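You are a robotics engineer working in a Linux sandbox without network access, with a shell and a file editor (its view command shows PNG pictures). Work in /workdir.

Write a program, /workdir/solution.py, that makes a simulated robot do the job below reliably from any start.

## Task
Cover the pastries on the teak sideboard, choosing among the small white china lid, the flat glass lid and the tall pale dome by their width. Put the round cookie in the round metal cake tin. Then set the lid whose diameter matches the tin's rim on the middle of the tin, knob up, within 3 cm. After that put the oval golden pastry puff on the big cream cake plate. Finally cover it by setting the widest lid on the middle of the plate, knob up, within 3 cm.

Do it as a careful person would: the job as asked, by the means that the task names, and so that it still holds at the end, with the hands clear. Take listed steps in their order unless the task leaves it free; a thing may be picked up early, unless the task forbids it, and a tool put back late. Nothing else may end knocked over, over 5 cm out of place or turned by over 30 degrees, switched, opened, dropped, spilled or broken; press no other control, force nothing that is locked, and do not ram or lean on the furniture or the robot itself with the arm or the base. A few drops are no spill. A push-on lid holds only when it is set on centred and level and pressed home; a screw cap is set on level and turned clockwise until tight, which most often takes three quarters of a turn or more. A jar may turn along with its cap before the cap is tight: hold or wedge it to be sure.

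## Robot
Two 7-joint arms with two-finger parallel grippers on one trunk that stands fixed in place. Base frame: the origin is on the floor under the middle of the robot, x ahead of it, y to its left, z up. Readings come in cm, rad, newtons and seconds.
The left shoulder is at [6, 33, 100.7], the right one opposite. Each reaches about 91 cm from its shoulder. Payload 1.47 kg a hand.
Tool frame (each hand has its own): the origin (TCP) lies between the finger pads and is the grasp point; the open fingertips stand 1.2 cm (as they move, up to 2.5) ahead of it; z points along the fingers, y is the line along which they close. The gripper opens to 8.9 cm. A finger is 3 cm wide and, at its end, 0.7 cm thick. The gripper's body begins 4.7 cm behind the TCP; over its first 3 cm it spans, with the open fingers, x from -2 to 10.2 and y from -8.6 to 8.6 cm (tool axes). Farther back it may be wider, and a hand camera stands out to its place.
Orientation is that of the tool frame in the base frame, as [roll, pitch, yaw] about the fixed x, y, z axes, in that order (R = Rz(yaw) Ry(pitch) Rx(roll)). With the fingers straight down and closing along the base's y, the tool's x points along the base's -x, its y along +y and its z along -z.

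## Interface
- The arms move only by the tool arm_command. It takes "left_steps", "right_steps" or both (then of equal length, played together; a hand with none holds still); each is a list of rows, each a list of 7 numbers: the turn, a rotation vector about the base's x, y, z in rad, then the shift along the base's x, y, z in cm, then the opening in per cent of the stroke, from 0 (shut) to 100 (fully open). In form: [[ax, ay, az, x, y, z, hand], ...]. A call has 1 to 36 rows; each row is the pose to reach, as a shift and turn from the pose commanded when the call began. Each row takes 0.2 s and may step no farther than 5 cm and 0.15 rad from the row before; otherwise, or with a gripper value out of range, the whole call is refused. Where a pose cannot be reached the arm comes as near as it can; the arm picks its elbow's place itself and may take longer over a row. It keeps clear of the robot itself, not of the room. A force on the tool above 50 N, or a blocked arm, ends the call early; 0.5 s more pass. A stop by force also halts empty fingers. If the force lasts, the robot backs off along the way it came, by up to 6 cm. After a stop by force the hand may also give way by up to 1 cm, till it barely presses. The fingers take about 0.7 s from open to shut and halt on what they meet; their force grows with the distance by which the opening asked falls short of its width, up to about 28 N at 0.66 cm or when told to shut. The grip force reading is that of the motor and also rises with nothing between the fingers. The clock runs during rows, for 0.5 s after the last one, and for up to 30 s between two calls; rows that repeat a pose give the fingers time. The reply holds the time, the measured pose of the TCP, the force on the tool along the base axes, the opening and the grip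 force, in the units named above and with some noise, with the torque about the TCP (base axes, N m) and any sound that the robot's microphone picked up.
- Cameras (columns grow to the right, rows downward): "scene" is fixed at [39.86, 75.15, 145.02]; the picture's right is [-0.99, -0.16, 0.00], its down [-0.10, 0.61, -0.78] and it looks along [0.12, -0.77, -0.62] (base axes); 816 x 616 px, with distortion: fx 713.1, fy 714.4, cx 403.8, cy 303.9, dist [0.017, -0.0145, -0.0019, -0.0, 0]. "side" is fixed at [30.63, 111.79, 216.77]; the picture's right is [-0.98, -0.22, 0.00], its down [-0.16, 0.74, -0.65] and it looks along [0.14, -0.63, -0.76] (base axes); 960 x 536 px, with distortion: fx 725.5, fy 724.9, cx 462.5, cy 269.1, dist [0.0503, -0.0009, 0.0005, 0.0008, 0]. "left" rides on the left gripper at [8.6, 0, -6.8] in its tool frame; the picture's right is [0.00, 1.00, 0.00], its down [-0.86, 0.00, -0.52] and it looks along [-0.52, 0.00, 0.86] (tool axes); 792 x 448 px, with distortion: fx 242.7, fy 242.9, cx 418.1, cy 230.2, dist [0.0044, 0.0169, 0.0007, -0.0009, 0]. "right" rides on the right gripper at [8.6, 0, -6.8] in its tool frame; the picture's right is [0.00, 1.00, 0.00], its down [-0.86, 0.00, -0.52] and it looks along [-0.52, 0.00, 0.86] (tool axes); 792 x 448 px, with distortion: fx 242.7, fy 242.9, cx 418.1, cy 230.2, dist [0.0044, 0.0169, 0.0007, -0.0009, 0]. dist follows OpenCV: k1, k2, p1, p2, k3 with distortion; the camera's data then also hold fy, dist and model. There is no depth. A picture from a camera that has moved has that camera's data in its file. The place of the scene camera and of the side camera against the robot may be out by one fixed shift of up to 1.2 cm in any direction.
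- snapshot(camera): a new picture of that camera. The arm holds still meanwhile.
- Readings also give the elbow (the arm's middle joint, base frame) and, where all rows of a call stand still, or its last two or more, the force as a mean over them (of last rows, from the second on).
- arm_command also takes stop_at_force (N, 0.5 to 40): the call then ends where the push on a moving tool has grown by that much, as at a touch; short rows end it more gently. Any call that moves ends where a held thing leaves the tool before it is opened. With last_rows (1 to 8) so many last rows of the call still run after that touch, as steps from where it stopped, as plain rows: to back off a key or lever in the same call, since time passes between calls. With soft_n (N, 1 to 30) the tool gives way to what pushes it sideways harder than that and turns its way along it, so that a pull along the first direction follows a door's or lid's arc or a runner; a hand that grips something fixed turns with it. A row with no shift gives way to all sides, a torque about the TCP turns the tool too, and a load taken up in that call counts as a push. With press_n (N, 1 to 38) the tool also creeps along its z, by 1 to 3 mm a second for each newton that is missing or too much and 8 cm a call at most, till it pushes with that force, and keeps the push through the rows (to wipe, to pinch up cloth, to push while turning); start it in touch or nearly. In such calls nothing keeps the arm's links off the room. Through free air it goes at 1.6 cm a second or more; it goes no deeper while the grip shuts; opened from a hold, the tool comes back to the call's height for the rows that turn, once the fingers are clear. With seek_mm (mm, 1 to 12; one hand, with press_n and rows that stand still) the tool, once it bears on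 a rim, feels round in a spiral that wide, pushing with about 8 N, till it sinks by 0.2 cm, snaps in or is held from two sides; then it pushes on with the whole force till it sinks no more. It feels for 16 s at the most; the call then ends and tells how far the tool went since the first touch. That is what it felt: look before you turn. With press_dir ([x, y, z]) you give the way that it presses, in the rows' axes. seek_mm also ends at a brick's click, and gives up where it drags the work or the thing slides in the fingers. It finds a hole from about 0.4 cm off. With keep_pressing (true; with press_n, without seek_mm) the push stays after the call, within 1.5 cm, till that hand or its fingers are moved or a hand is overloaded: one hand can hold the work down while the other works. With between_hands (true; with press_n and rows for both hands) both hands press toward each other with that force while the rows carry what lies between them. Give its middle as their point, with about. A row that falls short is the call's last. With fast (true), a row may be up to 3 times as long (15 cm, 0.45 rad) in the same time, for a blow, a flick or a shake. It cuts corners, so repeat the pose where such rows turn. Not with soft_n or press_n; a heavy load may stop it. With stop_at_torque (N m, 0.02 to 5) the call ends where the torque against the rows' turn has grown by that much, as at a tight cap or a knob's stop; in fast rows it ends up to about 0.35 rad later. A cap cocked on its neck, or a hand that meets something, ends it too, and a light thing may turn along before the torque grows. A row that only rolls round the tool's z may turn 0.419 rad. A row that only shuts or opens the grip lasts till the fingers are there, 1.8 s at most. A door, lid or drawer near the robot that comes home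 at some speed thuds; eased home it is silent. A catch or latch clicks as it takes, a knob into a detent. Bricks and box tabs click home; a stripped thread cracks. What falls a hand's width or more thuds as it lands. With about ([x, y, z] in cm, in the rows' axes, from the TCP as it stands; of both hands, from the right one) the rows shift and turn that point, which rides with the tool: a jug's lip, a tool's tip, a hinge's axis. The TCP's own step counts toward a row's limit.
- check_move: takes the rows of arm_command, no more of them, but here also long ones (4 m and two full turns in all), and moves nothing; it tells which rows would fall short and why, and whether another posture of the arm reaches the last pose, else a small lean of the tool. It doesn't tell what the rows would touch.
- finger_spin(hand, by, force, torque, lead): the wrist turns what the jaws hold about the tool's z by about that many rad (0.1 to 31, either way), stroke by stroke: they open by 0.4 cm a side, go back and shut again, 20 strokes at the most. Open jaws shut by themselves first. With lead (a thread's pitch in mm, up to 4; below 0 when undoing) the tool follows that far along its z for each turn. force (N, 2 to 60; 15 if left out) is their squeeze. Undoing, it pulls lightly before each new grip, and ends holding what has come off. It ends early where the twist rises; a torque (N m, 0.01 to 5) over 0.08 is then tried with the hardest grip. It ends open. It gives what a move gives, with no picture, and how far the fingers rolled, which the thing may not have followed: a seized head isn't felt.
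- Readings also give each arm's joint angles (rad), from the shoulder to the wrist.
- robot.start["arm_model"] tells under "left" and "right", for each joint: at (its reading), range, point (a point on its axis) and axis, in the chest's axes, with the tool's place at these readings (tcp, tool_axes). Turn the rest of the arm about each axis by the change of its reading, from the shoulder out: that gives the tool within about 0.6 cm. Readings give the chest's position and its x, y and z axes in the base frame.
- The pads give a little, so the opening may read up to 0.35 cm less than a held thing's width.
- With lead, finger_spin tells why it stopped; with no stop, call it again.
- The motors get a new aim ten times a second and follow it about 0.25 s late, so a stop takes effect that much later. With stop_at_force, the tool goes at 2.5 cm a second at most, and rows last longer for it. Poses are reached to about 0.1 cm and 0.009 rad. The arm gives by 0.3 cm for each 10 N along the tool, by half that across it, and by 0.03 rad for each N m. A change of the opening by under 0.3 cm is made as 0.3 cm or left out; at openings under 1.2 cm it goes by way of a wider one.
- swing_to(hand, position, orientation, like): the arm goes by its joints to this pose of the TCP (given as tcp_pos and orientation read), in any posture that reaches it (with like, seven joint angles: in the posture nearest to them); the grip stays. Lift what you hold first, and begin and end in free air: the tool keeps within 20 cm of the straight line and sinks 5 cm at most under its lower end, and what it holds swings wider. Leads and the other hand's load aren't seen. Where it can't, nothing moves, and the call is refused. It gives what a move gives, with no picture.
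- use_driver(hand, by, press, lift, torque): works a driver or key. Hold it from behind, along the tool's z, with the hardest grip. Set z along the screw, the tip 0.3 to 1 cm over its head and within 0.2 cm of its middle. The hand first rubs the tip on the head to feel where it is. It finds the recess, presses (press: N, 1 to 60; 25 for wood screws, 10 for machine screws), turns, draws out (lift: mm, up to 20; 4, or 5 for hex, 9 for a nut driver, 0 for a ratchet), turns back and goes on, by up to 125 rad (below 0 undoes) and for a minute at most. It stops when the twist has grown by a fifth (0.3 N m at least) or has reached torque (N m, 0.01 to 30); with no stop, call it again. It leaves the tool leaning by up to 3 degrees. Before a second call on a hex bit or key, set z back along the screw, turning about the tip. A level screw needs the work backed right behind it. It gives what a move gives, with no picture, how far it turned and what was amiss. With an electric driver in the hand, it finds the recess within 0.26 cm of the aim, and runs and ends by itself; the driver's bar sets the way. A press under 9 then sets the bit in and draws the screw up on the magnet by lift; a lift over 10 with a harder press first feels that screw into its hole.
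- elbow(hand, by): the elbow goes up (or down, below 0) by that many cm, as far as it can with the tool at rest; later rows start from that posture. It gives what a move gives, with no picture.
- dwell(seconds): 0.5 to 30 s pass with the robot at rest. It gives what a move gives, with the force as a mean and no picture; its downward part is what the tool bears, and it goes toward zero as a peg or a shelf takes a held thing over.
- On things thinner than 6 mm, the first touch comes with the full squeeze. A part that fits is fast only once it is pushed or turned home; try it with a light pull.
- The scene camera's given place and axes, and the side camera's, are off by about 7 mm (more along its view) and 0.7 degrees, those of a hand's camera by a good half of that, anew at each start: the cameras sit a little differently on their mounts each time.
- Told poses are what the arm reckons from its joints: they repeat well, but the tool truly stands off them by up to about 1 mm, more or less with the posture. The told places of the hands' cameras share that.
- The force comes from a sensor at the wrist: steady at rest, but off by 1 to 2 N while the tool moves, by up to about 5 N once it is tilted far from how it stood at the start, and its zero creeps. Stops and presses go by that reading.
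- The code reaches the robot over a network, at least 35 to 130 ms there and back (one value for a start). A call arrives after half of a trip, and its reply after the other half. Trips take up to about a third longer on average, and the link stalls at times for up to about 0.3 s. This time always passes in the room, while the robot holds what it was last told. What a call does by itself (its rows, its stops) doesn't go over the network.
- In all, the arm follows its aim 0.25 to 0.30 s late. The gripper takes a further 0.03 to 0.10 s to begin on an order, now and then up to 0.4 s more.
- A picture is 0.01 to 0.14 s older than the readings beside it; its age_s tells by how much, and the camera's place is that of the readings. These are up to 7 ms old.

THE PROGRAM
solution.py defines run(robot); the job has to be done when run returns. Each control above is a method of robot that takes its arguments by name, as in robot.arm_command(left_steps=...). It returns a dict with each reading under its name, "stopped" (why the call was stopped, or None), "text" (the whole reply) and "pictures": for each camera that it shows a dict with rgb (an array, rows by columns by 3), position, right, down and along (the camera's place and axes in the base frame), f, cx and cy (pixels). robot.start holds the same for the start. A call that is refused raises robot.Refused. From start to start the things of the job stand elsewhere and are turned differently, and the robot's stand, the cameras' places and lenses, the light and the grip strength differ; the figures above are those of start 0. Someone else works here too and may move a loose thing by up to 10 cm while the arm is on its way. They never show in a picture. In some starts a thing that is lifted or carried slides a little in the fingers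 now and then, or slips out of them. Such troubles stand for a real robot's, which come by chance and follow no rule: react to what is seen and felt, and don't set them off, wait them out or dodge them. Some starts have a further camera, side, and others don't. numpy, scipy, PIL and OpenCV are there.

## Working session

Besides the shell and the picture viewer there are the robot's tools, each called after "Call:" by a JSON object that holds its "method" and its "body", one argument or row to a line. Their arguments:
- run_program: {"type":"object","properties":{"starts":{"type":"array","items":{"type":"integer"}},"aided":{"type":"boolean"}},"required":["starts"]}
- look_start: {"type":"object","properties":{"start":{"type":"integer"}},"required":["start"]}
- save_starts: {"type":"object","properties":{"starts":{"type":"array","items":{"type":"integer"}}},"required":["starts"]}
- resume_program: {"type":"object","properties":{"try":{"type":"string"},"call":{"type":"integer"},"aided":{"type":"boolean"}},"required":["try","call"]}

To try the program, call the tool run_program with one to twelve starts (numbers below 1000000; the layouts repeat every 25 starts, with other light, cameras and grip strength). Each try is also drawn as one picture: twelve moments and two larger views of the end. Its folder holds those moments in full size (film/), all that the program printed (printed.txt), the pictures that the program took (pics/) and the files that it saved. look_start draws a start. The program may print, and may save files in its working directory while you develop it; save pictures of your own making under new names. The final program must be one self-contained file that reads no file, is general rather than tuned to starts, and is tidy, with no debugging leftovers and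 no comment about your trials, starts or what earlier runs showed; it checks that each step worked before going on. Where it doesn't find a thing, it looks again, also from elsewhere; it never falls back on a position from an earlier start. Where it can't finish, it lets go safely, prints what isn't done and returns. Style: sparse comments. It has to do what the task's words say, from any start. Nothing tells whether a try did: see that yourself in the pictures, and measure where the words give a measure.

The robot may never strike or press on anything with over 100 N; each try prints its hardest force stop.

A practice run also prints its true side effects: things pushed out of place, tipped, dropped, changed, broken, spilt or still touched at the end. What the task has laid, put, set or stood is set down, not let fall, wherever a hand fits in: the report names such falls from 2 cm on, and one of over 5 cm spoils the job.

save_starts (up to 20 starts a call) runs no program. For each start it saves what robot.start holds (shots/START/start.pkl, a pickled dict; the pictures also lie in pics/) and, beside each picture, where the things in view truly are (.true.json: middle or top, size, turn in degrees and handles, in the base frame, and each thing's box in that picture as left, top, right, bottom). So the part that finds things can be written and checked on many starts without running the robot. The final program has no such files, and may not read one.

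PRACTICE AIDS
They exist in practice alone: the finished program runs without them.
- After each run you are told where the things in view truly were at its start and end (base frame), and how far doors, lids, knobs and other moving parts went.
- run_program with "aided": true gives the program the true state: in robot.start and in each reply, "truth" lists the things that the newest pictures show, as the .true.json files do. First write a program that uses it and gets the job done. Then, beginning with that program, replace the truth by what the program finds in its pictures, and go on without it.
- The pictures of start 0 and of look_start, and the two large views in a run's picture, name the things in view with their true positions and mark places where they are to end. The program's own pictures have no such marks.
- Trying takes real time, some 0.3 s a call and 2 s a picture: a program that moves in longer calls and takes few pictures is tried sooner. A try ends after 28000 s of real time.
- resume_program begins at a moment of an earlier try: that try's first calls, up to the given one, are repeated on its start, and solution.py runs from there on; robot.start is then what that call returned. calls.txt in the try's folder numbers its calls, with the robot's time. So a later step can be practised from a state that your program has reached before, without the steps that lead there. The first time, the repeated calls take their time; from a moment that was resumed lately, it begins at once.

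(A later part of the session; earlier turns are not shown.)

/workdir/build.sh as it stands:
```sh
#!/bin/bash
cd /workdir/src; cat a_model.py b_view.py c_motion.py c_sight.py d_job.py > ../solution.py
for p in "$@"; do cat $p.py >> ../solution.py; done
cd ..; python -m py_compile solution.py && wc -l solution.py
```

```bash
cd /workdir && cat src/aided_tail.py | head -5; for i in 5 6 7 8; do echo "### exp$i"; cat src/exp$i.py; done; ./build.sh dev aided_tail; for r in 077 078 079 080 081; do echo "=== $r"; ls runs/${r}_start5035 | tr '\n' ' '; done; grep -E '^#|^PLAN|^CHOSE|^Try' runs/077_start5035/trace.txt | head -40 | cut -c1-220
```

```text
_plan = Job.plan_grip
def plan_grip(self, hand, thing, goal, path, size):
    t0 = time.process_time(); g, v = _plan(self, hand, thing, goal, path, size)
### exp5


# development only: set the glass lid deep against the blind first
_survey = Job.survey
def survey(self):
    _survey(self)
    lid = self.things[5]
    k = int(abs(self.robot.start["left_tcp_pos"][0]) * 100) % 3
    for u in (35.0, [36.0, 36.3, 36.2][k]):
        goal = self.room.to_base([u, [31.7, 35.5, 38][k], TOP])
        grip, cost = self.choose_grip(lid, lid.at + [0, 0, 0.01])
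        grip.shy = 0.6 if u == 35 else 1.0
        if self.approach(grip):
            self.lift(grip, [lid.at + [0, 0, 1.5], goal + [0, 0, 1.0]])
            self.lower(grip, grip.pose(goal)[2]); self.release()
        self.find(lid, self.views()); print("DRAWN", self.room.from_base(lid.at), TRUTH[TRUE[lid.name]]["centre"])
Job.survey = survey
NO_SIDE = True
### exp6


def do(self):
    self.survey(); ck = self.things[0]; hand = self.hand; self.take_up(hand)
    grip, _ = self.choose_grip(ck, self.things[2].seat(ck))
    def true():
        self.robot.snapshot(camera=hand); return TRUTH["cashew cookie"]
    self.asked[hand] = 6.5; self.travel(hand, grip.hover()); home = ck.at.copy()
    for off in OFFS:
        t = true(); ck.at = np.r_[t["centre"][:2], TOP]; c = ck.at.copy()
        h = np.array([np.cos(grip.heading), np.sin(grip.heading), 0]) * np.sign(grip.tilt)
        ck.at = c - off * h
        self.asked[hand] = 6.5; self.move(hand, backed_off(grip.pose(ck.at), 2, 1)); self.settle(grip); self.held = grip; self.pinch(grip)
        p0 = self.pose(hand); out = f"RES off {off} tilt {np.degrees(p0[4]):.0f} gap {self.gap(hand)} {self.squeeze(hand)}N:"; t0 = self.reading["time"]
        for k in range(6):
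            p = grip.pose(home) + (1.05 if k == 0 else 2.6) * UP; p[:2] += (k % 2) * np.array([2.5, -2.0]); p[5] += 0.3 * (k % 2)
            self.move(hand, [p] * 2, stride=0.5 if k == 0 else 1.5)
            t = true(); rel = np.array(t["centre"]) - self.pose(hand)[:3] - (c + [0, 0, 0.4] - p0[:3])
            out += f" | {self.reading['time'] - t0:.0f}s x{rel @ h:.1f} z{rel[2]:.1f} a{t['tilt']} {self.squeeze(hand):.0f}N"
            if not self.holds(grip): out += " SLIP"; break
        builtins.print(out)
        self.move(hand, grip.pose(home) + (0.2 if self.holds(grip) else 3) * UP, stride=0.5); self.set_gap(hand, 6.5); self.held = None; self.move(hand, backed_off(self.pose(hand), 2, 1))
Job.do = do
OFFS = [0, 0.2, -0.3, 0, 0.2, -0.3, 0, -0.6]
NO_SIDE = True
### exp7


def run(robot):
    import builtins
    st = dict(robot.start); st.update(arm_model=ARM_MODEL, pictures={})
    class Rb:
        n = 0; start = st; arm_command = staticmethod(robot.arm_command)
    b = Body(Rb); hand = HAND
    def truth():
        t = [t for t in robot.snapshot(camera=hand)["truth"] if "puff" in t["name"]][0]
        return np.array(t["centre"]), np.radians(t["yaw"])
    for tilt, h, d, across_ in CONFIGS:
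        c, yaw = truth(); here = b.pose(hand); tilt = np.radians(tilt)
        want = yaw + (0 if across_ else np.pi / 2); hd = here[5] + wrap(2 * (want - here[5])) / 2; span = 3.8 if across_ else 6.8
        p = bundle(0, 0, 0, 0, tilt, hd); x, y, z = tool_axes(p).T; s = np.sign(tilt)
        # contact is d from the tip's edge; lowest corner h above the top
        side = (1.25 - h - d * np.cos(tilt)) / abs(np.sin(tilt))
        p[:3] = np.r_[c[:2], 84.25] - (fingertip(span - 0.3) - d) * z - s * (side - 1.5) * x
        b.set_gap(hand, span + 1.2); b.move(hand, p + 0.5 * UP, stride=0.5); b.move(hand, p, stride=0.3); out = []
        for rep in range(REPS):
            for k, short in enumerate((0.3, 0.45, 0.6)):
                b.set_gap(hand, span - short); r = b.reading
                out.append(f"{b.squeeze(hand):.0f}{'!' if r['stopped'] else ''}{'B' if b.gap(hand) < span - short - 0.02 and b.squeeze(hand) > 9 else ''}")
                b.set_gap(hand, span + 0.6)
            out.append("|"); b.move(hand, p, stride=0.3)
        c2, _ = truth()
        builtins.print(f"tilt {np.degrees(tilt):.0f} h {h} tip {d} side {side:.2f}:", *out, "moved", (c2 - c).round(1))
### exp8

def do(self):
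    self.survey(); hand = self.hand; arm = self.arms[hand]; ck = self.things[0]; R = self.robot.robot
    start = self.joints(hand); goal = np.array([-0.9, 0.35, 1.0, 1.47, 2.6, -1.25, 0.0])
    for s in np.linspace(0, 1, 5)[1:]:
        q = start + s * (goal - start); tcp, axes, _, _ = arm.forward(q[None])
        self.reading = R.swing_to(hand=hand, position=tcp[0].tolist(), orientation=Rotation.from_matrix(axes[0]).as_euler("xyz").tolist(), like=q.tolist())
        builtins.print(self.reading["time"], tcp[0], q, self.joints(hand) - q, self.reading["stopped"])
    old = Body.pose
    def pose(self, h):
        p = old(self, h); w = self.bearing(h, p) + arm.side * self.joints(h)[6] + np.pi; p[5] = w + wrap(p[5] - w); return p
    Body.pose = pose
    builtins.print(self.pose(hand))
    for p in ([30, -42, 97, 0, 0, 2.5], [29, -43, 88, 0, 0, 2.5], [29, -43, 94, 0, 0, 2.5], [45, -38, 94, 0, 0, 2.8], [45, -38, 100, 0, 0, 4.5], [64, -24, 98, 0, 0.2, 4.5], [64, -24, 90, 0, 0.2, 4.5], [45, -38, 100, 0, 0, 4.5], [30, -44, 100, 0, 0, 4.5]):
        p = np.array(p, float); q0 = self.joints(hand); P = between(np.array([[self.pose(hand), p]]), 3.5, 0.13)
        fr, miss = arm.follow(q0, P); st = self.move(hand, [p]); f2 = arm.forward(self.joints(hand)[None])
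        builtins.print(self.reading["time"], p, self.joints(hand), "elbow", f2[2][0, 3], "model", fr[2][0, -1, 3], miss.max().round(2), st)
Job.do = do
1301 solution.py
=== 077
calls.txt film film.png pics printed.txt solution.py trace.txt views.pkl === 078
calls.txt film film.png printed.txt solution.py === 079
calls.txt film film.png printed.txt solution.py === 080
calls.txt film film.png pics printed.txt solution.py === 081
calls.txt film film.png pics printed.txt solution.py #1 7.9 l n12 [ 26.54  35.11 112.98] [   0.    2. -160.] F[-0.4, -0.4, 0.2] gap 8.88 0.1N  
#2 12.6 r n20 [ 47.21 -32.43 111.34] [  0.  21. -50.] F[0.5, -0.1, -0.3] gap 8.88 0.0N  
PLAN cookie right cost 81.6 hd -176 tilt 27 roll 0 swing 84 shy 0.0 short 0.1 aside [-0.03 -1.83] span 4.9 skew 4 V [0. 0.] H [-0.  0.  6.  6.  6.  6.  7.  7.  7.  7.] cpu 0.27
PLAN    binds s9:0.5@15/b15 miss 0.04 @ 2 of 18
PLAN cookie left cost 1157.7 hd 64 tilt -29 roll 0 swing 30 shy 0.0 short 0.2 aside [1.08 1.93] span 4.9 skew 64 V [0. 0.] H [-0.  0.  6.  6.  6.  6.  7.  7.  7.  7.] cpu 0.38
PLAN    binds s9:0.4@15/b20 miss 0.07 @ 7 of 18
PLAN cookie right cost 85.7 hd -173 tilt 27 roll 0 swing 91 shy 0.0 short 0.3 aside [-2.14 -2.43] span 4.9 skew 7 V [0. 0.] H [-0.  0.  6.  6.  6.  6.  7.  7.  7.  7.] cpu 0.87
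PLAN    binds s9:0.3@15/b15 miss 0.09 @ 2 of 18
PLAN cookie left cost 1140.7 hd -117 tilt 29 roll 0 swing 28 shy 0.0 short 0.7 aside [2.26 2.13] span 4.9 skew 63 V [0. 0.] H [-0.  0.  6.  6.  6.  6.  7.  7.  7.  7.] cpu 1.10
PLAN    binds s9:0.1@15/b15 miss 0.08 @ 7 of 18
CHOSE cookie r82
#4 20.9 r n19 [ 31.18 -45.23  95.06] [  -0.   26. -175.] F[0.1, 0.1, -0.5] gap 6.47 0.2N  
#8 25.9 r n3 [ 28.86 -43.38  88.49] [   0.   27. -176.] F[-0.2, 0.3, -0.4] gap 6.47 0.1N  
#10 27.8 r n6 [ 28.35 -43.44  86.49] [  -0.   27. -176.] F[-0.6, 0.4, -0.2] gap 6.47 0.1N  
#11 29.9 r n8 [ 28.39 -43.46  85.5 ] [  -0.   27. -176.] F[0.2, 0.4, -0.2] gap 6.47 0.3N in row 7 (right hand): the force on the tool changed by as much as was asked; the commanded pose now l 
#12 30.7 r n1 [ 28.34 -43.44  85.62] [  -0.   27. -176.] F[0.0, 0.3, -0.7] gap 6.47 0.1N  
#16 33.5 r n1 [ 28.4  -43.44  85.74] [   0.   26. -175.] F[1.2, -0.5, 2.3] gap 5.02 0.4N  
#17 35.0 r n1 [ 28.37 -43.4   85.77] [   0.   26. -175.] F[0.0, -1.3, 2.8] gap 4.88 4.2N  
#18 36.0 r n1 [ 28.29 -43.42  85.69] [  -0.   27. -175.] F[-0.3, 0.4, 0.8] gap 5.41 0.1N  
#19 37.0 r n1 [ 28.39 -43.39  85.74] [  -0.   27. -175.] F[0.7, 1.2, 2.7] gap 4.88 9.3N  
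#20 38.2 r n3 [ 28.28 -43.5   86.62] [   0.   27. -175.] F[-0.3, 0.7, -0.4] gap 4.88 10.1N  
#21 39.4 r n3 [ 28.28 -43.4   88.39] [  -0.   26. -176.] F[-0.3, 0.3, -0.5] gap 4.88 10.3N  
#22 43.7 r n18 [ 45.46 -38.39  93.23] [ -0.  27. -88.] F[-0.3, 0.4, -0.9] gap 4.88 9.6N  
#26 47.1 r n11 [ 45.37 -38.39  87.79] [ -0.  27. -88.] F[0.1, 0.4, -0.9] gap 4.88 9.3N  
#27 49.2 r n8 [ 45.46 -38.42  86.48] [ -0.  27. -88.] F[-0.3, 0.4, -0.5] gap 4.88 9.5N  
#28 50.6 r n4 [ 45.46 -38.41  86.31] [ -0.  27. -88.] F[-0.1, 0.4, -0.2] gap 4.88 9.9N  
#29 51.6 r n1 [ 45.46 -38.42  86.31] [ -0.  27. -88.] F[-0.3, 0.4, 0.0] gap 5.84 0.0N  
#30 52.8 r n3 [ 45.29 -36.16  95.71] [  0.  27. -88.] F[0.4, -0.3, 0.0] gap 5.84 0.1N  
PLAN glass lid right cost 172.6 hd -3 tilt 35 roll 0 swing 95 shy 0.2 short 1.0 aside [-2.69 -4.37] span 3.5 skew -3 V [ 1.4  2.1  6.5 18. ] H [3. 3. 3. 3. 3. 3. 3. 3. 3. 3.] cpu 0.43
PLAN    binds s0:-0.5@2/b20 s2:0.6@0/b31 s14:0.1@2/b19 miss 4.65 @ 0 of 21
PLAN glass lid left cost 4224.8 hd -62 tilt 59 roll 0 swing -62 shy 0.4 short 0.1 aside [-0.08 -0.16] span 3.5 skew -62 V [ 1.4  2.1  6.5 18. ] H [3. 3. 3. 3. 3. 3. 3. 3. 3. 3.] cpu 0.52
PLAN    binds s10:-1.1@1/b9 miss 10.08 @ 1 of 19
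PLAN glass lid right cost 31.1 hd -20 tilt 39 roll 0 swing -78 shy 0.4 short 0.3 aside [1.54 0.63] span 3.5 skew -20 V [ 1.4  2.1  6.5 18. ] H [3. 3. 3. 3. 3. 3. 3. 3. 3. 3.] cpu 1.56
CHOSE glass lid r31!
PLAN glass lid right cost 34.7 hd -27 tilt 42 roll 0 swing -12 shy 0.2 short 0.0 aside [ 1.28 -0.59] span 3.5 skew -27 V [] H [0. 0. 0. 0. 1. 1. 1. 1. 1. 1.] cpu 0.30
PLAN glass lid left cost 4270.9 hd -47 tilt 64 roll 0 swing -26 shy 0.4 short 0.0 aside [0.3  0.48] span 3.5 skew -47 V [] H [0. 0. 0. 0. 1. 1. 1. 1. 1. 1.] cpu 0.36
PLAN    binds s10:-1.0@13/b13 miss 10.13 @ 1 of 15
CHOSE glass lid r35
#34 61.1 r n11 [ 57.53 -50.28  96.86] [  0.  41. -27.] F[0.0, -0.2, -0.2] gap 5.84 0.0N  
#38 65.7 r n2 [ 58.46 -50.39  90.87] [ -0.  41. -26.] F[0.1, -0.2, -0.4] gap 5.84 0.1N  
```

Call:
{"method": "run_program", "body": {
  "starts": [6110],
  "aided": true
}}

```text
start 6110: the program ran to its end; ended at 238 s after 173 calls; force stops 0; side effects: none; picture: runs/084_start6110/film.png
truly, at the start (base frame, cm): cashew cookie middle [28.6, -43.6, 83.4], turned 121.0 degrees; round cake tin middle [45.3, -38.2, 86.0], turned -135.0 degrees; glass pot lid middle [60.1, -51.6, 85.2], turned -135.0 degrees; curry puff middle [22.4, -50.3, 84.3], turned 108.0 degrees; cake plate middle [65.8, -23.3, 83.9], turned -135.0 degrees; cake dome middle [41.6, -61.3, 89.5], turned -135.0 degrees; back blind slat middle [55.8, -67.2, 145.5], turned to 0.0 degrees (shut -2.0, open 70.0); back blind slat middle [61.2, -61.8, 145.5], turned to 0.0 degrees (shut -2.0, open 70.0); back blind slat middle [50.4, -72.6, 145.5], turned to 0.0 degrees (shut -2.0, open 70.0); back blind slat middle [66.6, -56.4, 145.5], turned to 0.0 degrees (shut -2.0, open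 70.0); back blind slat middle [45.0, -78.0, 145.5], turned to 0.0 degrees (shut -2.0, open 70.0)
truly, at the end (base frame, cm): cashew cookie middle [45.3, -37.9, 83.7], turned -154.0 degrees; round cake tin middle [45.3, -38.2, 86.0], turned -135.0 degrees; glass pot lid middle [45.3, -37.8, 91.2], turned -147.0 degrees; curry puff middle [65.9, -23.4, 85.1], turned 159.0 degrees; cake plate middle [65.8, -23.3, 83.9], turned -135.0 degrees; cake dome middle [65.9, -23.4, 90.5], turned -100.0 degrees
truly, parts that move: back blind slat turns from -2 (shut) to 70 (open) degrees: 0 at the start, 0 to 0 on the way, 0 at the end; back blind slat turns from -2 (shut) to 70 (open) degrees: 0 at the start, 0 to 0 on the way, 0 at the end; back blind slat turns from -2 (shut) to 70 (open) degrees: 0 at the start, 0 to 0 on the way, 0 at the end; back blind slat turns from -2 (shut) to 70 (open) degrees: 0 at the start, 0 to 0 on the way, 0 at the end; back blind slat turns from -2 (shut) to 70 (open) degrees: 0 at the start, 0 to 0 on the way, 0 at the end; back blind slat turns from -2 (shut) to 70 (open) degrees: 0 at the start, 0 to 0 on the way, 0 at the end; big black oven door turns from 0 (shut) to 88 (open) degrees: 0 at the start, 0 to 0 on the way, 0 at the end; teak sideboard eighth door turns from 0 (shut) to 100 (open) degrees: 0 at the start, 0 to 0 on the way, 0 at the end
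Trying again: the glass lid slipped out
```

```bash
cd /workdir && grep -E '^#|^PLAN|^CHOSE|^Try' runs/084_start6110/trace.txt | head -90 | cut -c1-200; for r in 028_start410 030_start410; do echo == $r; grep -E '^#|^PLAN|^CHOSE|^Try' runs/$r/trace.txt | grep -B6 -A2 'left the tool' | cut -c1-200 | head -40; done
```

```text
#1 8.1 l n12 [ 26.51  35.15 113.04] [   0.    2. -160.] F[0.0, -0.3, 0.2] gap 8.88 0.0N  
#2 12.8 r n20 [ 48.68 -33.88 111.3 ] [ -0.  19. -47.] F[-0.6, 0.3, 0.1] gap 8.88 0.2N  
PLAN cookie right cost 83.4 hd -178 tilt 27 roll 0 swing 97 shy 0.0 short 0.2 aside [-0.98  0.87] span 4.9 skew 2 V [0. 0.] H [-0.  0.  6.  6.  6.  6.  7.  7.  7.  7.] cpu 0.26
PLAN    binds s9:0.4@15/b15 miss 0.03 @ 3 of 18
PLAN cookie left cost 1064.7 hd -120 tilt 29 roll 0 swing 31 shy 0.0 short 1.2 aside [-0.25  3.54] span 4.9 skew 60 V [0. 0.] H [-0.  0.  6.  6.  6.  6.  7.  7.  7.  7.] cpu 0.34
PLAN    binds s9:-0.3@15/b15 miss 0.05 @ 11 of 18
PLAN cookie right cost 83.3 hd -179 tilt 27 roll 0 swing 97 shy 0.0 short 0.2 aside [-0.41  0.24] span 4.9 skew 1 V [0. 0.] H [-0.  0.  6.  6.  6.  6.  7.  7.  7.  7.] cpu 0.89
PLAN    binds s9:0.4@15/b15 miss 0.03 @ 3 of 18
PLAN cookie left cost 1052.3 hd -120 tilt 29 roll 0 swing 40 shy 0.0 short 0.4 aside [2.01 0.84] span 4.9 skew 60 V [0. 0.] H [-0.  0.  6.  6.  6.  6.  7.  7.  7.  7.] cpu 1.07
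PLAN    binds s9:0.3@15/b15 miss 0.05 @ 3 of 18
CHOSE cookie r83
#4 21.3 r n20 [ 30.45 -42.77  95.1 ] [   0.   27. -179.] F[0.2, -0.4, -0.5] gap 6.48 0.1N  
#8 26.0 r n2 [ 29.32 -43.53  88.5 ] [   0.   27. -180.] F[0.1, -0.3, -0.3] gap 6.48 0.1N  
#10 28.1 r n6 [ 28.34 -43.52  86.46] [  -0.   27. -180.] F[0.4, -0.1, -0.2] gap 6.48 0.1N  
#11 30.2 r n8 [ 28.33 -43.51  85.49] [   0.   27. -179.] F[0.5, -0.7, 0.3] gap 6.48 0.0N in row 8 (right hand): the force on the tool changed by as much as was asked; the commanded pose now l 
#12 31.0 r n1 [ 28.32 -43.5   85.56] [   0.   27. -179.] F[0.4, -0.2, -0.3] gap 6.48 0.1N  
#16 33.6 r n1 [ 28.37 -43.52  85.73] [  -0.   26. -179.] F[-0.4, 0.0, 2.6] gap 5.01 0.2N  
#17 35.2 r n1 [ 28.4  -43.53  85.76] [  -0.   26. -179.] F[-0.5, 0.0, 2.7] gap 4.83 8.5N  
#18 36.9 r n2 [ 28.29 -43.43  86.58] [   0.   27. -179.] F[0.5, -0.3, -0.7] gap 4.83 5.0N  
#19 38.2 r n3 [ 28.29 -43.55  88.39] [  -0.   27. -179.] F[0.0, -0.1, -0.8] gap 4.83 5.9N  
#20 42.5 r n18 [ 45.33 -38.2   93.31] [  0.  27. -94.] F[-0.4, 0.1, -0.1] gap 4.83 5.6N  
#24 46.2 r n12 [ 45.25 -38.17  87.74] [  0.  27. -94.] F[-0.1, 0.3, -0.2] gap 4.83 6.0N  
#25 48.4 r n8 [ 45.26 -38.18  86.49] [  0.  27. -94.] F[-0.3, 0.4, -0.3] gap 4.83 6.1N  
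#26 49.9 r n4 [ 45.25 -38.21  86.33] [  0.  27. -94.] F[-0.2, 0.3, -0.1] gap 4.83 5.9N  
#27 50.9 r n1 [ 45.24 -38.21  86.22] [  0.  27. -94.] F[-0.4, 0.4, -0.1] gap 5.88 0.0N  
#28 52.2 r n3 [ 45.4  -35.92  95.69] [  0.  27. -94.] F[-0.4, 0.1, -0.4] gap 5.88 0.0N  
PLAN glass lid right cost 395.3 hd -1 tilt 34 roll 0 swing 97 shy 0.2 short 1.1 aside [-2.49  0.24] span 3.5 skew -1 V [ 1.1 -0.3  6.6 18. ] H [3. 3. 3. 3. 3. 3. 3. 3. 3. 3.] cpu 0.35
PLAN    binds s0:-1.5@4/b10 s2:-0.8@0/b31 s14:-0.4@2/b19 miss 0.03 @ 6 of 22
PLAN glass lid left cost 4365.7 hd -62 tilt 57 roll 0 swing -38 shy 0.4 short 0.0 aside [-0.78  0.88] span 3.5 skew -62 V [ 1.1 -0.3  6.6 18. ] H [3. 3. 3. 3. 3. 3. 3. 3. 3. 3.] cpu 0.39
PLAN    binds s10:-0.9@2/b12 miss 10.37 @ 4 of 21
PLAN glass lid right cost 95.4 hd -34 tilt 42 roll 0 swing -75 shy 1.0 short 0.8 aside [-1.38 -4.31] span 3.5 skew -34 V [ 1.1 -0.3  6.6 18. ] H [3. 3. 3. 3. 3. 3. 3. 3. 3. 3.] cpu 1.16
PLAN    binds s0:-0.0@4/b20 s2:0.2@7/b36 s3:0.3@7/b41 s4:0.4@7/b36 s14:0.7@1/b15 miss 0.05 @ 6 of 22
PLAN glass lid left cost 3986.5 hd -48 tilt 64 roll 0 swing -82 shy 1.0 short 0.5 aside [-2.51 -3.  ] span 3.5 skew -48 V [ 1.1 -0.3  6.6 18. ] H [3. 3. 3. 3. 3. 3. 3. 3. 3. 3.] cpu 1.31
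PLAN    binds s10:-0.8@2/b13 miss 9.42 @ 4 of 21
CHOSE glass lid r95!
PLAN glass lid right cost 35.4 hd -28 tilt 41 roll 0 swing -1 shy 0.1 short 0.2 aside [ 1.16 -0.41] span 3.5 skew -28 V [] H [0. 0. 0. 0. 1. 1. 1. 1. 1. 1.] cpu 0.25
PLAN glass lid left cost 4178.2 hd -46 tilt 63 roll 0 swing 19 shy 0.1 short 0.0 aside [-0.13 -0.  ] span 3.5 skew -46 V [] H [0. 0. 0. 0. 1. 1. 1. 1. 1. 1.] cpu 0.28
PLAN    binds s8:1.3@4/b19 s10:-3.1@6/b8 s11:-1.4@11/b1 miss 11.77 @ 6 of 15
CHOSE glass lid r35
#32 61.1 r n11 [ 56.96 -49.91  96.86] [ -0.  42. -28.] F[-0.6, 0.7, 0.5] gap 5.88 0.0N  
#36 65.5 r n2 [ 58.35 -50.64  90.97] [ -0.  41. -28.] F[-0.9, 0.5, 0.3] gap 5.88 0.1N  
#38 67.7 r n7 [ 59.59 -51.4   88.36] [  0.  41. -28.] F[-0.8, 0.4, 0.6] gap 5.88 0.0N  
#42 70.9 r n1 [ 59.56 -51.4   88.38] [  0.  41. -28.] F[-1.0, 0.2, 0.8] gap 3.48 28.2N  
#43 71.8 r n1 [ 59.57 -51.41  88.37] [  0.  41. -28.] F[-2.3, 1.1, 2.1] gap 3.48 28.0N  
#44 72.6 r n1 [ 59.57 -51.42  88.37] [  0.  41. -28.] F[-0.6, 0.4, 1.5] gap 3.48 27.8N  
#45 75.3 r n10 [ 60.6  -46.84  89.55] [ -1.  41. -41.] F[-0.8, 0.8, -2.2] gap 3.48 27.5N  
#46 76.4 r n2 [ 60.6  -46.9   90.17] [ -1.  41. -41.] F[-0.7, 0.6, -2.2] gap 3.48 27.6N  
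#47 77.6 r n3 [ 60.67 -46.82  88.84] [ -1.  41. -41.] F[-0.4, 1.2, -2.2] gap 3.48 27.7N  
#48 79.5 r n8 [ 60.62 -46.9   88.36] [ -0.  41. -42.] F[-0.4, 0.6, -1.7] gap 3.48 28.0N in row 6 (right hand): the force on the tool changed by as much as was asked; the commanded pose now l 
#49 80.5 r n1 [ 60.62 -46.88  88.36] [ -1.  41. -41.] F[-0.4, 0.8, 0.2] gap 5.52 0.1N  
#50 81.8 r n3 [ 58.17 -44.64  97.11] [ -1.  41. -41.] F[-0.8, 0.2, 0.1] gap 5.52 0.0N  
PLAN glass lid right cost 30.7 hd 8 tilt 30 roll 0 swing 90 shy 0.2 short 1.0 aside [-2.57 -1.19] span 3.5 skew 22 V [ 5.   5.   5.4 15.3] H [-1.  3.  3.  3.  3.  3.  3.  3.  3.  3.] cpu 0.36
PLAN glass lid left cost 2812.0 hd -47 tilt 56 roll 0 swing -82 shy 0.9 short 0.9 aside [-1.43  2.61] span 3.5 skew -33 V [ 5.   5.   5.4 15.3] H [-1.  3.  3.  3.  3.  3.  3.  3.  3.  3.] cpu 0.40
PLAN    binds s10:-0.6@2/b14 miss 6.61 @ 2 of 20
CHOSE glass lid r31
#54 87.3 r n9 [ 54.83 -48.99  97.59] [ 0. 31.  8.] F[-0.5, 0.8, 0.5] gap 5.91 0.1N  
#58 92.6 r n3 [ 59.36 -47.61  91.13] [-0. 30.  8.] F[-0.5, 0.5, 0.7] gap 5.91 0.2N  
#60 94.8 r n7 [ 60.29 -47.39  88.39] [ 0. 31.  8.] F[-0.3, 0.8, 0.8] gap 5.91 0.0N  
#64 98.1 r n1 [ 60.27 -47.37  88.41] [ 0. 31.  8.] F[-0.8, 0.9, 0.6] gap 3.57 28.1N  
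#65 99.3 r n3 [ 60.37 -47.38  89.56] [ 0. 30.  8.] F[-0.2, 0.0, -0.2] gap 3.6 0.0N  
Trying again: the glass lid slipped out
#66 100.4 r n1 [ 60.36 -47.35  89.46] [-0. 30.  8.] F[-0.5, 0.1, 0.4] gap 5.55 0.0N  
#67 101.6 r n3 [ 57.85 -47.75  98.86] [-0. 30.  8.] F[-0.5, 0.1, 1.1] gap 5.55 0.2N  
PLAN glass lid right cost 10.2 hd -72 tilt 47 roll 0 swing -16 shy 0.0 short 0.1 aside [0.01 3.09] span 3.5 skew -57 V [ 4.7  5.   3.9 13.7] H [3. 3. 3. 3. 3. 3. 3. 3. 3. 3.] cpu 0.35
PLAN glass lid left cost 2910.7 hd -51 tilt 58 roll 0 swing -75 shy 0.3 short 0.0 aside [0.26 1.42] span 3.5 skew -37 V [ 4.7  5.   3.9 13.7] H [3. 3. 3. 3. 3. 3. 3. 3. 3. 3.] cpu 0.39
PLAN    binds s10:-0.6@2/b9 s11:1.3@5/b11 miss 6.9 @ 2 of 19
CHOSE glass lid r10
#71 108.1 r n13 [ 59.69 -39.44  96.56] [  0.  46. -72.] F[0.1, 0.8, -0.3] gap 5.88 0.1N  
#75 113.6 r n3 [ 60.55 -45.15  91.  ] [ -0.  46. -71.] F[-0.4, 0.8, -0.1] gap 5.88 0.0N  
#77 115.9 r n7 [ 60.98 -46.71  88.36] [  0.  47. -72.] F[-0.6, 0.8, -0.2] gap 5.88 0.1N  
#81 119.1 r n1 [ 60.96 -46.72  88.38] [  0.  47. -72.] F[-0.8, 0.7, 0.0] gap 3.51 28.1N  
#82 120.3 r n3 [ 61.   -46.79  89.38] [  0.  47. -72.] F[-0.9, 0.6, -2.6] gap 3.51 28.4N  
#83 124.1 r n15 [ 64.88 -33.03  93.73] [ -0.  47. -72.] F[-0.5, 0.7, -2.7] gap 3.48 27.8N  
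#84 127.1 r n11 [ 45.08 -37.27  96.93] [ -0.  47. -71.] F[-0.5, 0.9, -2.7] gap 3.48 27.7N  
#88 128.8 r n2 [ 45.08 -37.36  96.12] [ -0.  47. -71.] F[-0.7, 0.7, -2.5] gap 3.48 27.5N  
#89 130.0 r n3 [ 45.11 -37.28  94.8 ] [ -0.  47. -71.] F[-0.4, 0.6, -1.6] gap 3.48 28.0N  
#90 131.5 r n8 [ 45.11 -37.34  94.56] [  0.  47. -71.] F[-0.7, 0.7, -2.1] gap 3.48 28.3N in row 4 (right hand): the force on the tool changed by as much as was asked; the commanded pose now l 
#91 132.5 r n1 [ 45.13 -37.34  94.57] [  0.  47. -71.] F[-0.6, 0.8, -0.1] gap 5.52 0.1N  
#92 133.9 r n3 [ 43.86 -33.82 103.  ] [ -0.  47. -71.] F[-0.8, 0.6, -0.4] gap 5.52 0.1N  
PLAN puff right cost 400.2 hd -167 tilt 55 roll 14 swing 97 shy 0.0 short 0.0 aside [0.69 1.95] span 6.8 skew 86 V [4.9 2.  8.5 2.9] H [ 6.  6. 10. 10. 10. 10.  7.  2.  2.  2.] cpu 0.34
PLAN    binds s1:1.2@3/b0 s9:-0.4@4/b19 s13:-1.0@5/b19 s14:-0.0@5/b22 s15:-1.2@5/b5 miss 0.04 @ 2 of 19
PLAN puff left cost 409.5 hd -122 tilt 56 roll 2 swing 22 shy 0.0 short 0.2 aside [-0.05  2.12] span 5.6 skew -50 V [4.9 2.  8.5 2.9] H [ 6.  6. 10. 10. 10. 10.  7.  2.  2.  2.] cpu 0.38
PLAN    binds s1:1.5@3/b10 s9:-0.3@5/b9 s13:-1.0@5/b9 miss 0.05 @ 14 of 19
PLAN puff right cost 139.5 hd -195 tilt 31 roll 12 swing 97 shy 0.0 short 0.9 aside [ 1.02 -0.47] span 6.3 skew 57 V [4.9 2.  8.5 2.9] H [ 6.  6. 10. 10. 10. 10.  7.  2.  2.  2.] cpu 1.07
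PLAN    binds s1:-0.1@3/b0 s13:1.4@5/b15 s15:-0.0@5/b5 miss 0.05 @ 2 of 20
PLAN puff left cost 353.4 hd -136 tilt 56 roll 13 swing 35 shy 0.0 short 0.0 aside [0.92 2.12] span 5.9 skew -63 V [4.9 2.  8.5 2.9] H [ 6.  6. 10. 10. 10. 10.  7.  2.  2.  2.] cpu 1.31
PLAN    binds s9:-0.4@5/b19 s13:-0.9@5/b19 miss 0.05 @ 1 of 19
CHOSE puff r140!
PLAN puff right cost 98.5 hd -184 tilt 37 roll 10 swing 17 shy 0.0 short 0.1 aside [1.43 1.47] span 6.6 skew 69 V [] H [0. 0. 0. 0. 1. 1. 1. 1. 1. 1.] cpu 0.31
PLAN    binds s1:0.0@3/b0 s9:0.7@14/b19 s13:0.1@14/b19 miss 0.06 @ 2 of 17
== 028_start410
#10 30.0 r n8 [ 28.42 -43.45  85.46] [  -0.   25. -186.] F[-0.1, 0.0, 0.5] gap 6.48 0.0N in row 8 (right hand): the force on the tool changed by as much as was asked; the commanded pose now l 
#11 30.9 r n1 [ 28.4  -43.41  85.57] [  -0.   25. -186.] F[0.0, 0.3, -0.2] gap 6.48 0.1N  
#14 33.6 r n1 [ 28.48 -43.47  85.71] [  -0.   25. -186.] F[0.2, -0.8, 3.8] gap 5.0 0.3N  
#15 35.2 r n1 [ 28.44 -43.43  85.75] [   0.   24. -186.] F[-0.4, -0.3, 3.5] gap 4.91 8.4N  
#16 36.3 r n2 [ 28.35 -43.35  86.56] [   0.   25. -187.] F[0.0, -0.2, -0.1] gap 4.91 8.1N  
#17 37.9 r n5 [ 29.47 -45.73  88.32] [  -0.   24. -186.] F[0.0, 0.1, -0.2] gap 4.91 7.9N  
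#18 39.8 r n18 [ 34.89 -43.29  93.31] [  -0.   25. -161.] F[0.2, -0.1, -0.2] gap 4.52 0.1N in row 7 (right hand): the held thing left the tool; the commanded pose is now the measured one 
Trying again: the cookie slipped out
#19 40.8 r n1 [ 34.92 -43.27  93.32] [  -0.   25. -161.] F[0.0, 0.1, 0.1] gap 5.92 0.0N  
--
#93 157.9 r n1 [ 22.48 -50.06  86.13] [   9.   36. -185.] F[-0.1, 0.3, -0.3] gap 7.43 0.0N  
#94 158.9 r n1 [ 22.56 -50.07  86.14] [   9.   36. -185.] F[0.4, 0.6, 2.6] gap 6.57 4.8N  
#95 159.9 r n1 [ 22.41 -50.03  86.14] [   8.   37. -185.] F[0.4, 0.2, -0.1] gap 7.28 0.1N  
#96 161.1 r n1 [ 22.5  -50.    86.23] [   8.   37. -185.] F[-0.6, 1.2, 3.8] gap 6.52 5.9N  
#97 162.2 r n2 [ 22.45 -50.05  87.07] [   8.   37. -185.] F[0.1, 0.6, -0.9] gap 6.48 6.0N  
#98 163.0 r n1 [ 22.46 -50.19  87.15] [   8.   37. -185.] F[0.2, 0.4, -1.0] gap 6.48 5.8N  
#99 165.6 r n10 [ 28.76 -45.38  87.32] [   9.   37. -165.] F[0.0, 0.1, 0.0] gap 6.2 0.0N in row 10 (right hand): the held thing left the tool; the commanded pose is now the measured one 
Trying again: the puff slipped out
#100 166.6 r n1 [ 28.76 -45.39  87.32] [   9.   37. -165.] F[0.1, 0.1, -0.3] gap 7.2 0.0N  
== 030_start410
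#11 30.8 r n1 [ 28.21 -43.54  85.55] [   0.   25. -181.] F[0.1, 0.3, -0.1] gap 6.48 0.0N  
#14 33.7 r n1 [ 28.29 -43.57  85.71] [   0.   25. -181.] F[1.2, 1.1, 2.7] gap 5.0 0.0N  
#15 34.7 r n1 [ 28.25 -43.58  85.74] [   0.   25. -182.] F[1.3, -0.4, 2.7] gap 4.84 4.7N  
#16 35.8 r n1 [ 28.23 -43.56  85.63] [   0.   25. -182.] F[0.3, 0.3, 0.0] gap 5.6 0.0N  
#17 36.8 r n1 [ 28.29 -43.61  85.76] [   0.   25. -182.] F[0.4, 0.4, 3.2] gap 4.84 8.0N  
#18 37.9 r n2 [ 28.13 -43.54  86.61] [  -0.   25. -182.] F[0.1, -0.2, 0.0] gap 4.84 7.8N  
#19 39.4 r n5 [ 29.52 -45.45  88.28] [  -0.   25. -182.] F[0.2, -0.1, 0.0] gap 4.48 0.0N in row 5 (right hand): the held thing left the tool; the commanded pose is now the measured one 
Trying again: the cookie slipped out
#20 40.4 r n1 [ 29.52 -45.46  88.29] [  -0.   25. -182.] F[0.2, 0.2, -0.1] gap 5.88 0.1N  
--
#30 61.3 r n8 [ 29.55 -45.36  85.44] [  -0.   23. -175.] F[0.1, 0.2, -0.1] gap 6.48 0.1N in row 8 (right hand): the force on the tool changed by as much as was asked; the commanded pose now l 
#31 62.1 r n1 [ 29.53 -45.33  85.55] [  -0.   23. -175.] F[0.2, 0.2, -0.2] gap 6.48 0.1N  
#34 65.2 r n1 [ 29.6  -45.35  85.7 ] [   0.   23. -175.] F[-0.5, 0.8, 3.8] gap 5.0 0.2N  
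#35 66.2 r n1 [ 29.62 -45.29  85.73] [   0.   24. -175.] F[-0.5, 2.4, 4.1] gap 4.89 5.4N  
#36 67.5 r n3 [ 29.43 -45.4   86.59] [   0.   23. -175.] F[0.3, -0.1, -0.2] gap 4.89 5.0N  
#37 68.3 r n1 [ 29.53 -45.28  86.79] [   0.   23. -175.] F[0.1, 0.2, 0.3] gap 4.89 5.6N  
#38 70.5 r n10 [ 29.82 -42.93  86.82] [   0.   24. -180.] F[0.1, 0.3, -0.1] gap 4.61 0.1N in row 9 (right hand): the held thing left the tool; the commanded pose is now the measured one 
Trying again: the cookie slipped out
#39 71.5 r n1 [ 29.83 -42.94  86.82] [   0.   24. -180.] F[0.1, -0.1, 0.0] gap 5.92 0.0N  
--
#53 92.2 r n1 [ 29.46 -43.71  85.72] [   0.   23. -183.] F[0.6, 0.2, 1.4] gap 4.91 0.0N  
#54 93.8 r n1 [ 29.44 -43.67  85.74] [   0.   23. -183.] F[1.2, 0.7, 2.1] gap 4.84 3.9N  
#55 94.8 r n1 [ 29.44 -43.7   85.61] [   0.   23. -183.] F[0.2, 0.0, -0.2] gap 5.6 0.1N  
#56 95.9 r n1 [ 29.5  -43.71  85.72] [  -0.   23. -183.] F[0.4, -0.1, 2.9] gap 4.84 7.5N  
#57 97.1 r n3 [ 29.29 -43.62  86.58] [  -0.   23. -183.] F[0.3, 0.2, -0.6] gap 4.84 7.6N  
#58 98.8 r n5 [ 29.45 -45.6   88.32] [   0.   23. -183.] F[0.3, 0.1, -0.5] gap 4.84 7.4N  
#59 102.8 r n18 [ 45.59 -38.51  93.31] [  0.  23. -86.] F[-0.2, 0.4, -0.2] gap 4.48 0.1N in row 18 (right hand): the held thing left the tool; the commanded pose is now the measured one 
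Trying again: the cookie slipped out
#60 103.8 r n1 [ 45.59 -38.54  93.28] [  0.  23. -86.] F[0.3, 0.0, -0.2] gap 5.88 0.0N  
```

```bash
cd /workdir && cat upmap.py; echo ------; cat up10.py; echo -----; for r in 078 079 080 081 082; do echo "=== $r"; tail -22 runs/${r}_start5035/solution.py | cut -c1-220 | tail -12; echo "--- printed"; head -c 2500 runs/${r}_start5035/printed.txt; done
```

```text
import sys,time,numpy as np
from fake import *
for n in map(int,sys.argv[1:]):
    M=module('a_model','b_view','c_motion','c_sight','d_job'); r=Fake(n,M); j=M['Job'](r); r.job=j; j.room=r.room
    for t in j.things: t.settle(r.true[t.name].state())
    ck=j.things[0]; print('L',n,'cookie',j.room.from_base(ck.at).round(1)[:2],'puff',j.room.from_base(j.things[1].at).round(1)[:2])
    print('v\\u',*[f'{u:8d}' for u in range(3,22,3)])
    for v in range(6,33,3):
        row=[]
        for u in range(3,22,3):
            ck.at=j.room.to_base([u,v,83])
            if any(np.linalg.norm((ck.at-o.at)[:2])<o.radius+2.5 for o in j.things[2:]): row.append('       .'); continue
            vals=[]
            for h in ('left','right'):
                solids=np.r_[j.solids(ck),j.parked(M['other'](h))]; easy=j.bearing(h,ck.at)
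                def cost(tr):
                    p=M['grip_pose'](ck,ck.at,0,tr[:,1],tr[:,0],4.9,0)
                    return j.strain(h,np.stack([p+6*M['UP'],p],1),6.5,solids,True)
                vals.append(M['search'](cost,[easy-3,-.12],[easy+3,.12],size=48)[1])
            row.append('%4d/%-3d'%tuple(min(999,x) for x in vals))
        print('%3d'%v,*row)
------
import sys,time,numpy as np
from fake import *
M=module('a_model','b_view','c_motion','c_sight','d_job'); n=int(sys.argv[1]); r=Fake(n,M); J=M['Job']
J.view=lambda *a:None; J.fit=lambda self,t,*a:(r.true[t.name].state(),1,1); J.find_room=lambda self,v:setattr(self,'room',r.room); J.align_with_things=lambda *a:None
j=J(r); r.job=j; j.survey(); ck,puff,tin=j.things[:3]; print(j.hand, r.room.from_base(ck.at), [ (t.name,r.room.from_base(t.at)[:2].round(1)) for t in j.things])
for u in (6,9,12,15,18,21):
    out=[]
    for v in (9,12,15,18,21):
        ck.at=r.room.to_base([u,v,83])
        if min(np.linalg.norm((ck.at-t.at)[:2])-t.radius-2.5 for t in j.things[1:])<0.3: out.append('      -       '); continue
        g,c=j.plan_grip('right',ck,tin.seat(ck),j.way_out(ck,tin.seat(ck)),200)
        out.append(f"{c:4.0f}/t{np.degrees(g.tilt):3.0f}/h{np.degrees(g.heading):4.0f}")
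    print(u,*out)
-----
=== 078
def run(robot):
    s = robot.start
    for h in ("left", "right"):
        print(h, s[h + "_tcp_pos"], s[h + "_orientation"], "F", s[h + "_force"], "gap", s[h + "_finger_gap"], "grip", s[h + "_finger_force"], s.get("stopped"), s.get("heard"))
--- printed
left [26.55, 35.07, 113.03] [-3.14, -0.04, -2.801] F [-0.3, -0.1, 0.0] gap 8.88 grip 0.1 None None
right [45.46, -38.41, 93.28] [3.138, -0.45, -1.621] F [0.1, -0.2, -0.5] gap 4.79 grip 8.2 None None
=== 079
def run(robot):
    s = robot.start
    for h in ("left", "right"):
        print(h, s[h + "_tcp_pos"], s[h + "_orientation"], "F", s[h + "_force"], "gap", s[h + "_finger_gap"], "grip", s[h + "_finger_force"], s.get("stopped"), s.get("heard"))
--- printed
left [26.55, 35.06, 113.03] [-3.14, -0.04, -2.801] F [-0.1, -0.2, 0.1] gap 8.88 grip 0.1 None None
right [45.44, -38.34, 87.82] [-3.142, -0.452, -1.621] F [0.0, 0.2, -0.2] gap 4.39 grip 0.2 None None
=== 080
        return robot.arm_command(**{hand + "_steps": [[0, 0, 0, *r, 100 * g / 8.88] for r in rows]})
    def show(r):
        t = [t for t in robot.snapshot(camera=hand)["truth"] if "cookie" in t["name"]][0]
        R = Rotation.from_euler("xyz", r[hand + "_orientation"]).as_matrix()
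        print(f"{r['time']:.1f} gap {r[hand + '_finger_gap']} {r[hand + '_finger_force']}N rel {((np.array(t['centre']) - r[hand + '_tcp_pos']) @ R).round(2)} z {t['centre'][2]} tilt {t['tilt']} yaw {t['yaw']} {r['stoppe
    print(s[hand + "_finger_gap"], s[hand + "_finger_force"]); show(s)
    show(go([[0, 0, 0.35], [0, 0, 0.7], [0, 0, 1.05]]))
    show(go([[0, 0, 0.5], [0, 0, 1], [0, 0, 1.5]]))
    for k in range(12):
        r = go([[0.5, 0, 0], [1, 0, 0], [1.5, 0, 0], [1, 0, 0], [0.5, 0, 0], [0, 0, 0]]); show(r)
        if r[hand + "_finger_force"] < 1: break
ASK = 4.45
--- printed
4.85 9.4
40.4 gap 4.85 9.4N rel [-1.25 -0.04  1.93] z 83.5 tilt 0 yaw 120.0 
41.7 gap 4.85 9.2N rel [-1.35 -0.09  1.92] z 84.4 tilt 0 yaw 120.0 
43.0 gap 4.85 9.5N rel [-1.31 -0.02  1.96] z 85.9 tilt 0 yaw 120.0 
44.8 gap 4.85 10.1N rel [-1.23 -0.05  1.94] z 85.9 tilt 0 yaw 120.0 
46.8 gap 4.79 9.2N rel [-1.34 -0.02  1.93] z 85.8 tilt 5 yaw 120.0 
48.6 gap 4.79 9.0N rel [-1.33 -0.05  1.96] z 85.9 tilt 5 yaw 120.0 
50.5 gap 4.79 9.0N rel [-1.34 -0.05  1.92] z 85.9 tilt 5 yaw 120.0 
52.4 gap 4.79 8.6N rel [-1.28 -0.04  1.92] z 85.9 tilt 5 yaw 120.0 
54.3 gap 4.79 8.8N rel [-1.3  -0.02  1.92] z 85.9 tilt 5 yaw 120.0 
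56.1 gap 4.79 9.0N rel [-1.32 -0.06  1.93] z 85.9 tilt 5 yaw 120.0 
58.0 gap 4.79 8.8N rel [-1.3  -0.09  1.88] z 85.9 tilt 5 yaw 120.0 
59.9 gap 4.79 9.3N rel [-1.36 -0.1   1.88] z 85.9 tilt 5 yaw 120.0 
61.8 gap 4.79 9.3N rel [-1.4  -0.05  1.92] z 85.8 tilt 5 yaw 120.0 
63.7 gap 4.79 8.4N rel [-1.29 -0.05  1.89] z 85.9 tilt 5 yaw 120.0 
65.5 gap 4.79 9.1N rel [-1.33 -0.04  1.96] z 85.9 tilt 5 yaw 120.0 
=== 081
    def show(r):
        t = [t for t in robot.snapshot(camera=hand)["truth"] if "cookie" in t["name"]][0]
        R = Rotation.from_euler("xyz", r[hand + "_orientation"]).as_matrix()
        print(f"{r['time']:.1f} gap {r[hand + '_finger_gap']} {r[hand + '_finger_force']}N rel {((np.array(t['centre']) - r[hand + '_tcp_pos']) @ R).round(2)} z {t['centre'][2]} tilt {t['tilt']} yaw {t['yaw']} {r['stoppe
    print(s[hand + "_finger_gap"], s[hand + "_finger_force"]); show(s)
    for k in range(8):
        r = go([[0, 0, 0]] * 2); show(r)
        if r[hand + "_finger_force"] < 1: return
    for k in range(4):
        r = go([[0, 0, -0.5], [0, 0, -1], [0, 0, -1.3]]); show(r)
        if r[hand + "_finger_force"] < 1: return
ASK = 4.45
--- printed
4.85 8.9
47.0 gap 4.85 8.9N rel [-1.33 -0.05  2.  ] z 90.9 tilt 0 yaw -153.0 
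48.0 gap 4.85 9.8N rel [-1.34 -0.06  2.  ] z 90.9 tilt 0 yaw -153.0 
49.1 gap 4.85 9.9N rel [-1.34 -0.07  2.  ] z 90.9 tilt 0 yaw -153.0 
50.2 gap 4.85 9.8N rel [-1.34 -0.07  2.  ] z 90.9 tilt 0 yaw -153.0 
51.3 gap 4.85 9.5N rel [-1.34 -0.07  2.  ] z 90.9 tilt 0 yaw -153.0 
52.4 gap 4.85 9.4N rel [-1.34 -0.07  2.  ] z 90.9 tilt 0 yaw -153.0 
53.5 gap 4.85 10.0N rel [-1.34 -0.07  2.  ] z 90.9 tilt 0 yaw -153.0 
54.5 gap 4.85 9.1N rel [-1.34 -0.07  2.  ] z 90.9 tilt 0 yaw -153.0 
55.6 gap 4.85 9.7N rel [-1.34 -0.06  2.  ] z 90.9 tilt 0 yaw -153.0 
56.9 gap 4.85 9.5N rel [-1.27 -0.05  1.92] z 89.7 tilt 0 yaw -153.0 
58.1 gap 4.85 9.6N rel [-1.22 -0.01  1.95] z 88.4 tilt 0 yaw -153.0 
59.5 gap 4.85 9.5N rel [-1.33 -0.04  1.92] z 87.1 tilt 0 yaw -153.0 
60.7 gap 4.85 10.3N rel [-1.21 -0.    1.96] z 85.8 tilt 0 yaw -153.0 
=== 082
        self.reading = R.swing_to(hand=hand, position=tcp[0].tolist(), orientation=Rotation.from_matrix(axes[0]).as_euler("xyz").tolist(), like=q.tolist())
        builtins.print(self.reading["time"], tcp[0], q, self.joints(hand) - q, self.reading["stopped"])
    old = Body.pose
    def pose(self, h):
        p = old(self, h); w = self.bearing(h, p) + arm.side * self.joints(h)[6] + np.pi; p[5] = w + wrap(p[5] - w); return p
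    Body.pose = pose
    builtins.print(self.pose(hand))
    for p in ([30, -42, 97, 0, 0, 2.5], [29, -43, 88, 0, 0, 2.5], [29, -43, 94, 0, 0, 2.5], [45, -38, 94, 0, 0, 2.8], [45, -38, 100, 0, 0, 4.5], [64, -24, 98, 0, 0.2, 4.5], [64, -24, 90, 0, 0.2, 4.5], [45, -38, 100, 0, 0
        p = np.array(p, float); q0 = self.joints(hand); P = between(np.array([[self.pose(hand), p]]), 3.5, 0.13)
        fr, miss = arm.follow(q0, P); st = self.move(hand, [p]); f2 = arm.forward(self.joints(hand)[None])
        builtins.print(self.reading["time"], p, self.joints(hand), "elbow", f2[2][0, 3], "model", fr[2][0, -1, 3], miss.max().round(2), st)
Job.do = do
--- printed
15.1 [ 63.16 -23.61 121.79] [-0.6  -0.26  0.64  1.94  0.62  0.61  0.66] [ 0.03  0.01 -0.03 -0.01 -0.03  0.    0.02] None
16.6 [ 70.01 -35.49 130.49] [-0.7  -0.06  0.76  1.78  1.28 -0.01  0.44] [ 0.08  0.   -0.07 -0.   -0.    0.    0.  ] None
18.3 [ 64.66 -50.22 120.02] [-0.8   0.15  0.88  1.63  1.94 -0.63  0.22] [ 0.06 -0.01 -0.07 -0.    0.02  0.01 -0.01] None
19.9 [ 51.18 -45.47 106.58] [-0.9   0.35  1.    1.47  2.6  -1.25  0.  ] [ 0.01 -0.01 -0.01  0.01  0.01  0.01 -0.01] None
[ 51.22 -45.52 106.53   0.26  -0.23   3.32]
22.2 [ 30.  -42.   97.    0.    0.    2.5] [ 0.07 -0.22 -0.36  2.25  3.06 -1.1   0.4 ] elbow [  4.56 -34.94 130.37] model [  7.8  -29.36 130.19] 10.79 None
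23.4 [ 29.  -43.   88.    0.    0.    2.5] [ 0.18 -0.11 -0.56  2.42  3.06 -0.83  0.33] elbow [  7.67 -35.51 130.32] model [  7.53 -35.32 130.34] 3.06 None
24.4 [ 29.  -43.   94.    0.    0.    2.5] [ 0.18 -0.23 -0.5   2.33  3.01 -1.01  0.4 ] elbow [  4.2  -35.89 130.27] model [  4.38 -36.14 130.26] 1.85 None
26.8 [ 45.  -38.   94.    0.    0.    2.8] [ 2.03 -0.41 -1.92  1.89  2.69 -1.15  0.68] elbow [ 16.46 -42.82 126.79] model [ 18.95 -32.57 127.52] 9.35 stopped in row 5 (right hand): the arm was blocked; the commanded pose is now the measured one
27.7 [ 45.  -38.  100.    0.    0.    4.5] [ 2.02 -0.41 -1.9   1.89  2.68 -1.16  0.64] elbow [ 16.35 -42.83 126.83] model [ 19.88 -49.14 121.53] 0.0 stopped in row 2 (right hand): the arm was blocked (forearm on something outside); the commanded pose is now the measured one
28.6 [ 64.  -24.   98.    0.    0.2   4.5] [ 2.02 -0.41 -1.9   1.89  2.67 -1.16  0.64] elbow [ 16.34 -42.8  126.85] model [ 33.74 -33.12 111.59] 13.29 stopped in row 2 (right hand): the arm was blocked (forearm on something outside); the commanded pose is now the measured one
30.3 [ 64.  -24.   90.    0.    0.2   4.5] [ 2.09 -0.36 -2.    1.87  2.73 -1.14  0.57] elbow [ 16.37 -41.51 127.29] model [ 34.87 -33.15 108.09] 11.74 stopped in row 2 (right hand): the arm was blocked (forearm on something outside); the commanded pose is now the measured one
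32.7 [ 45.  -38.  100.    0.    0.    4.5] [ 2.08 -0.36 -1.97  1.83  2.73 -1.18  0.1 ] elbow [ 16.25 -41.48 127.34] model [ 19.21 -47.73 122.95] 0.0 stopped in row 6 (right hand): the arm was blocked (forearm on something outside); the commanded pose is now the measured one
35.3 [ 30.  -44.  100.    0.    0.    4.5] [ 1.16 -0.61 -0.99  2.22  2.53 -1.39 -0.96] elbow [  4.2  -48.08 126.29] model [  2.74 -47.84 126.29] 0.04 the arm
```

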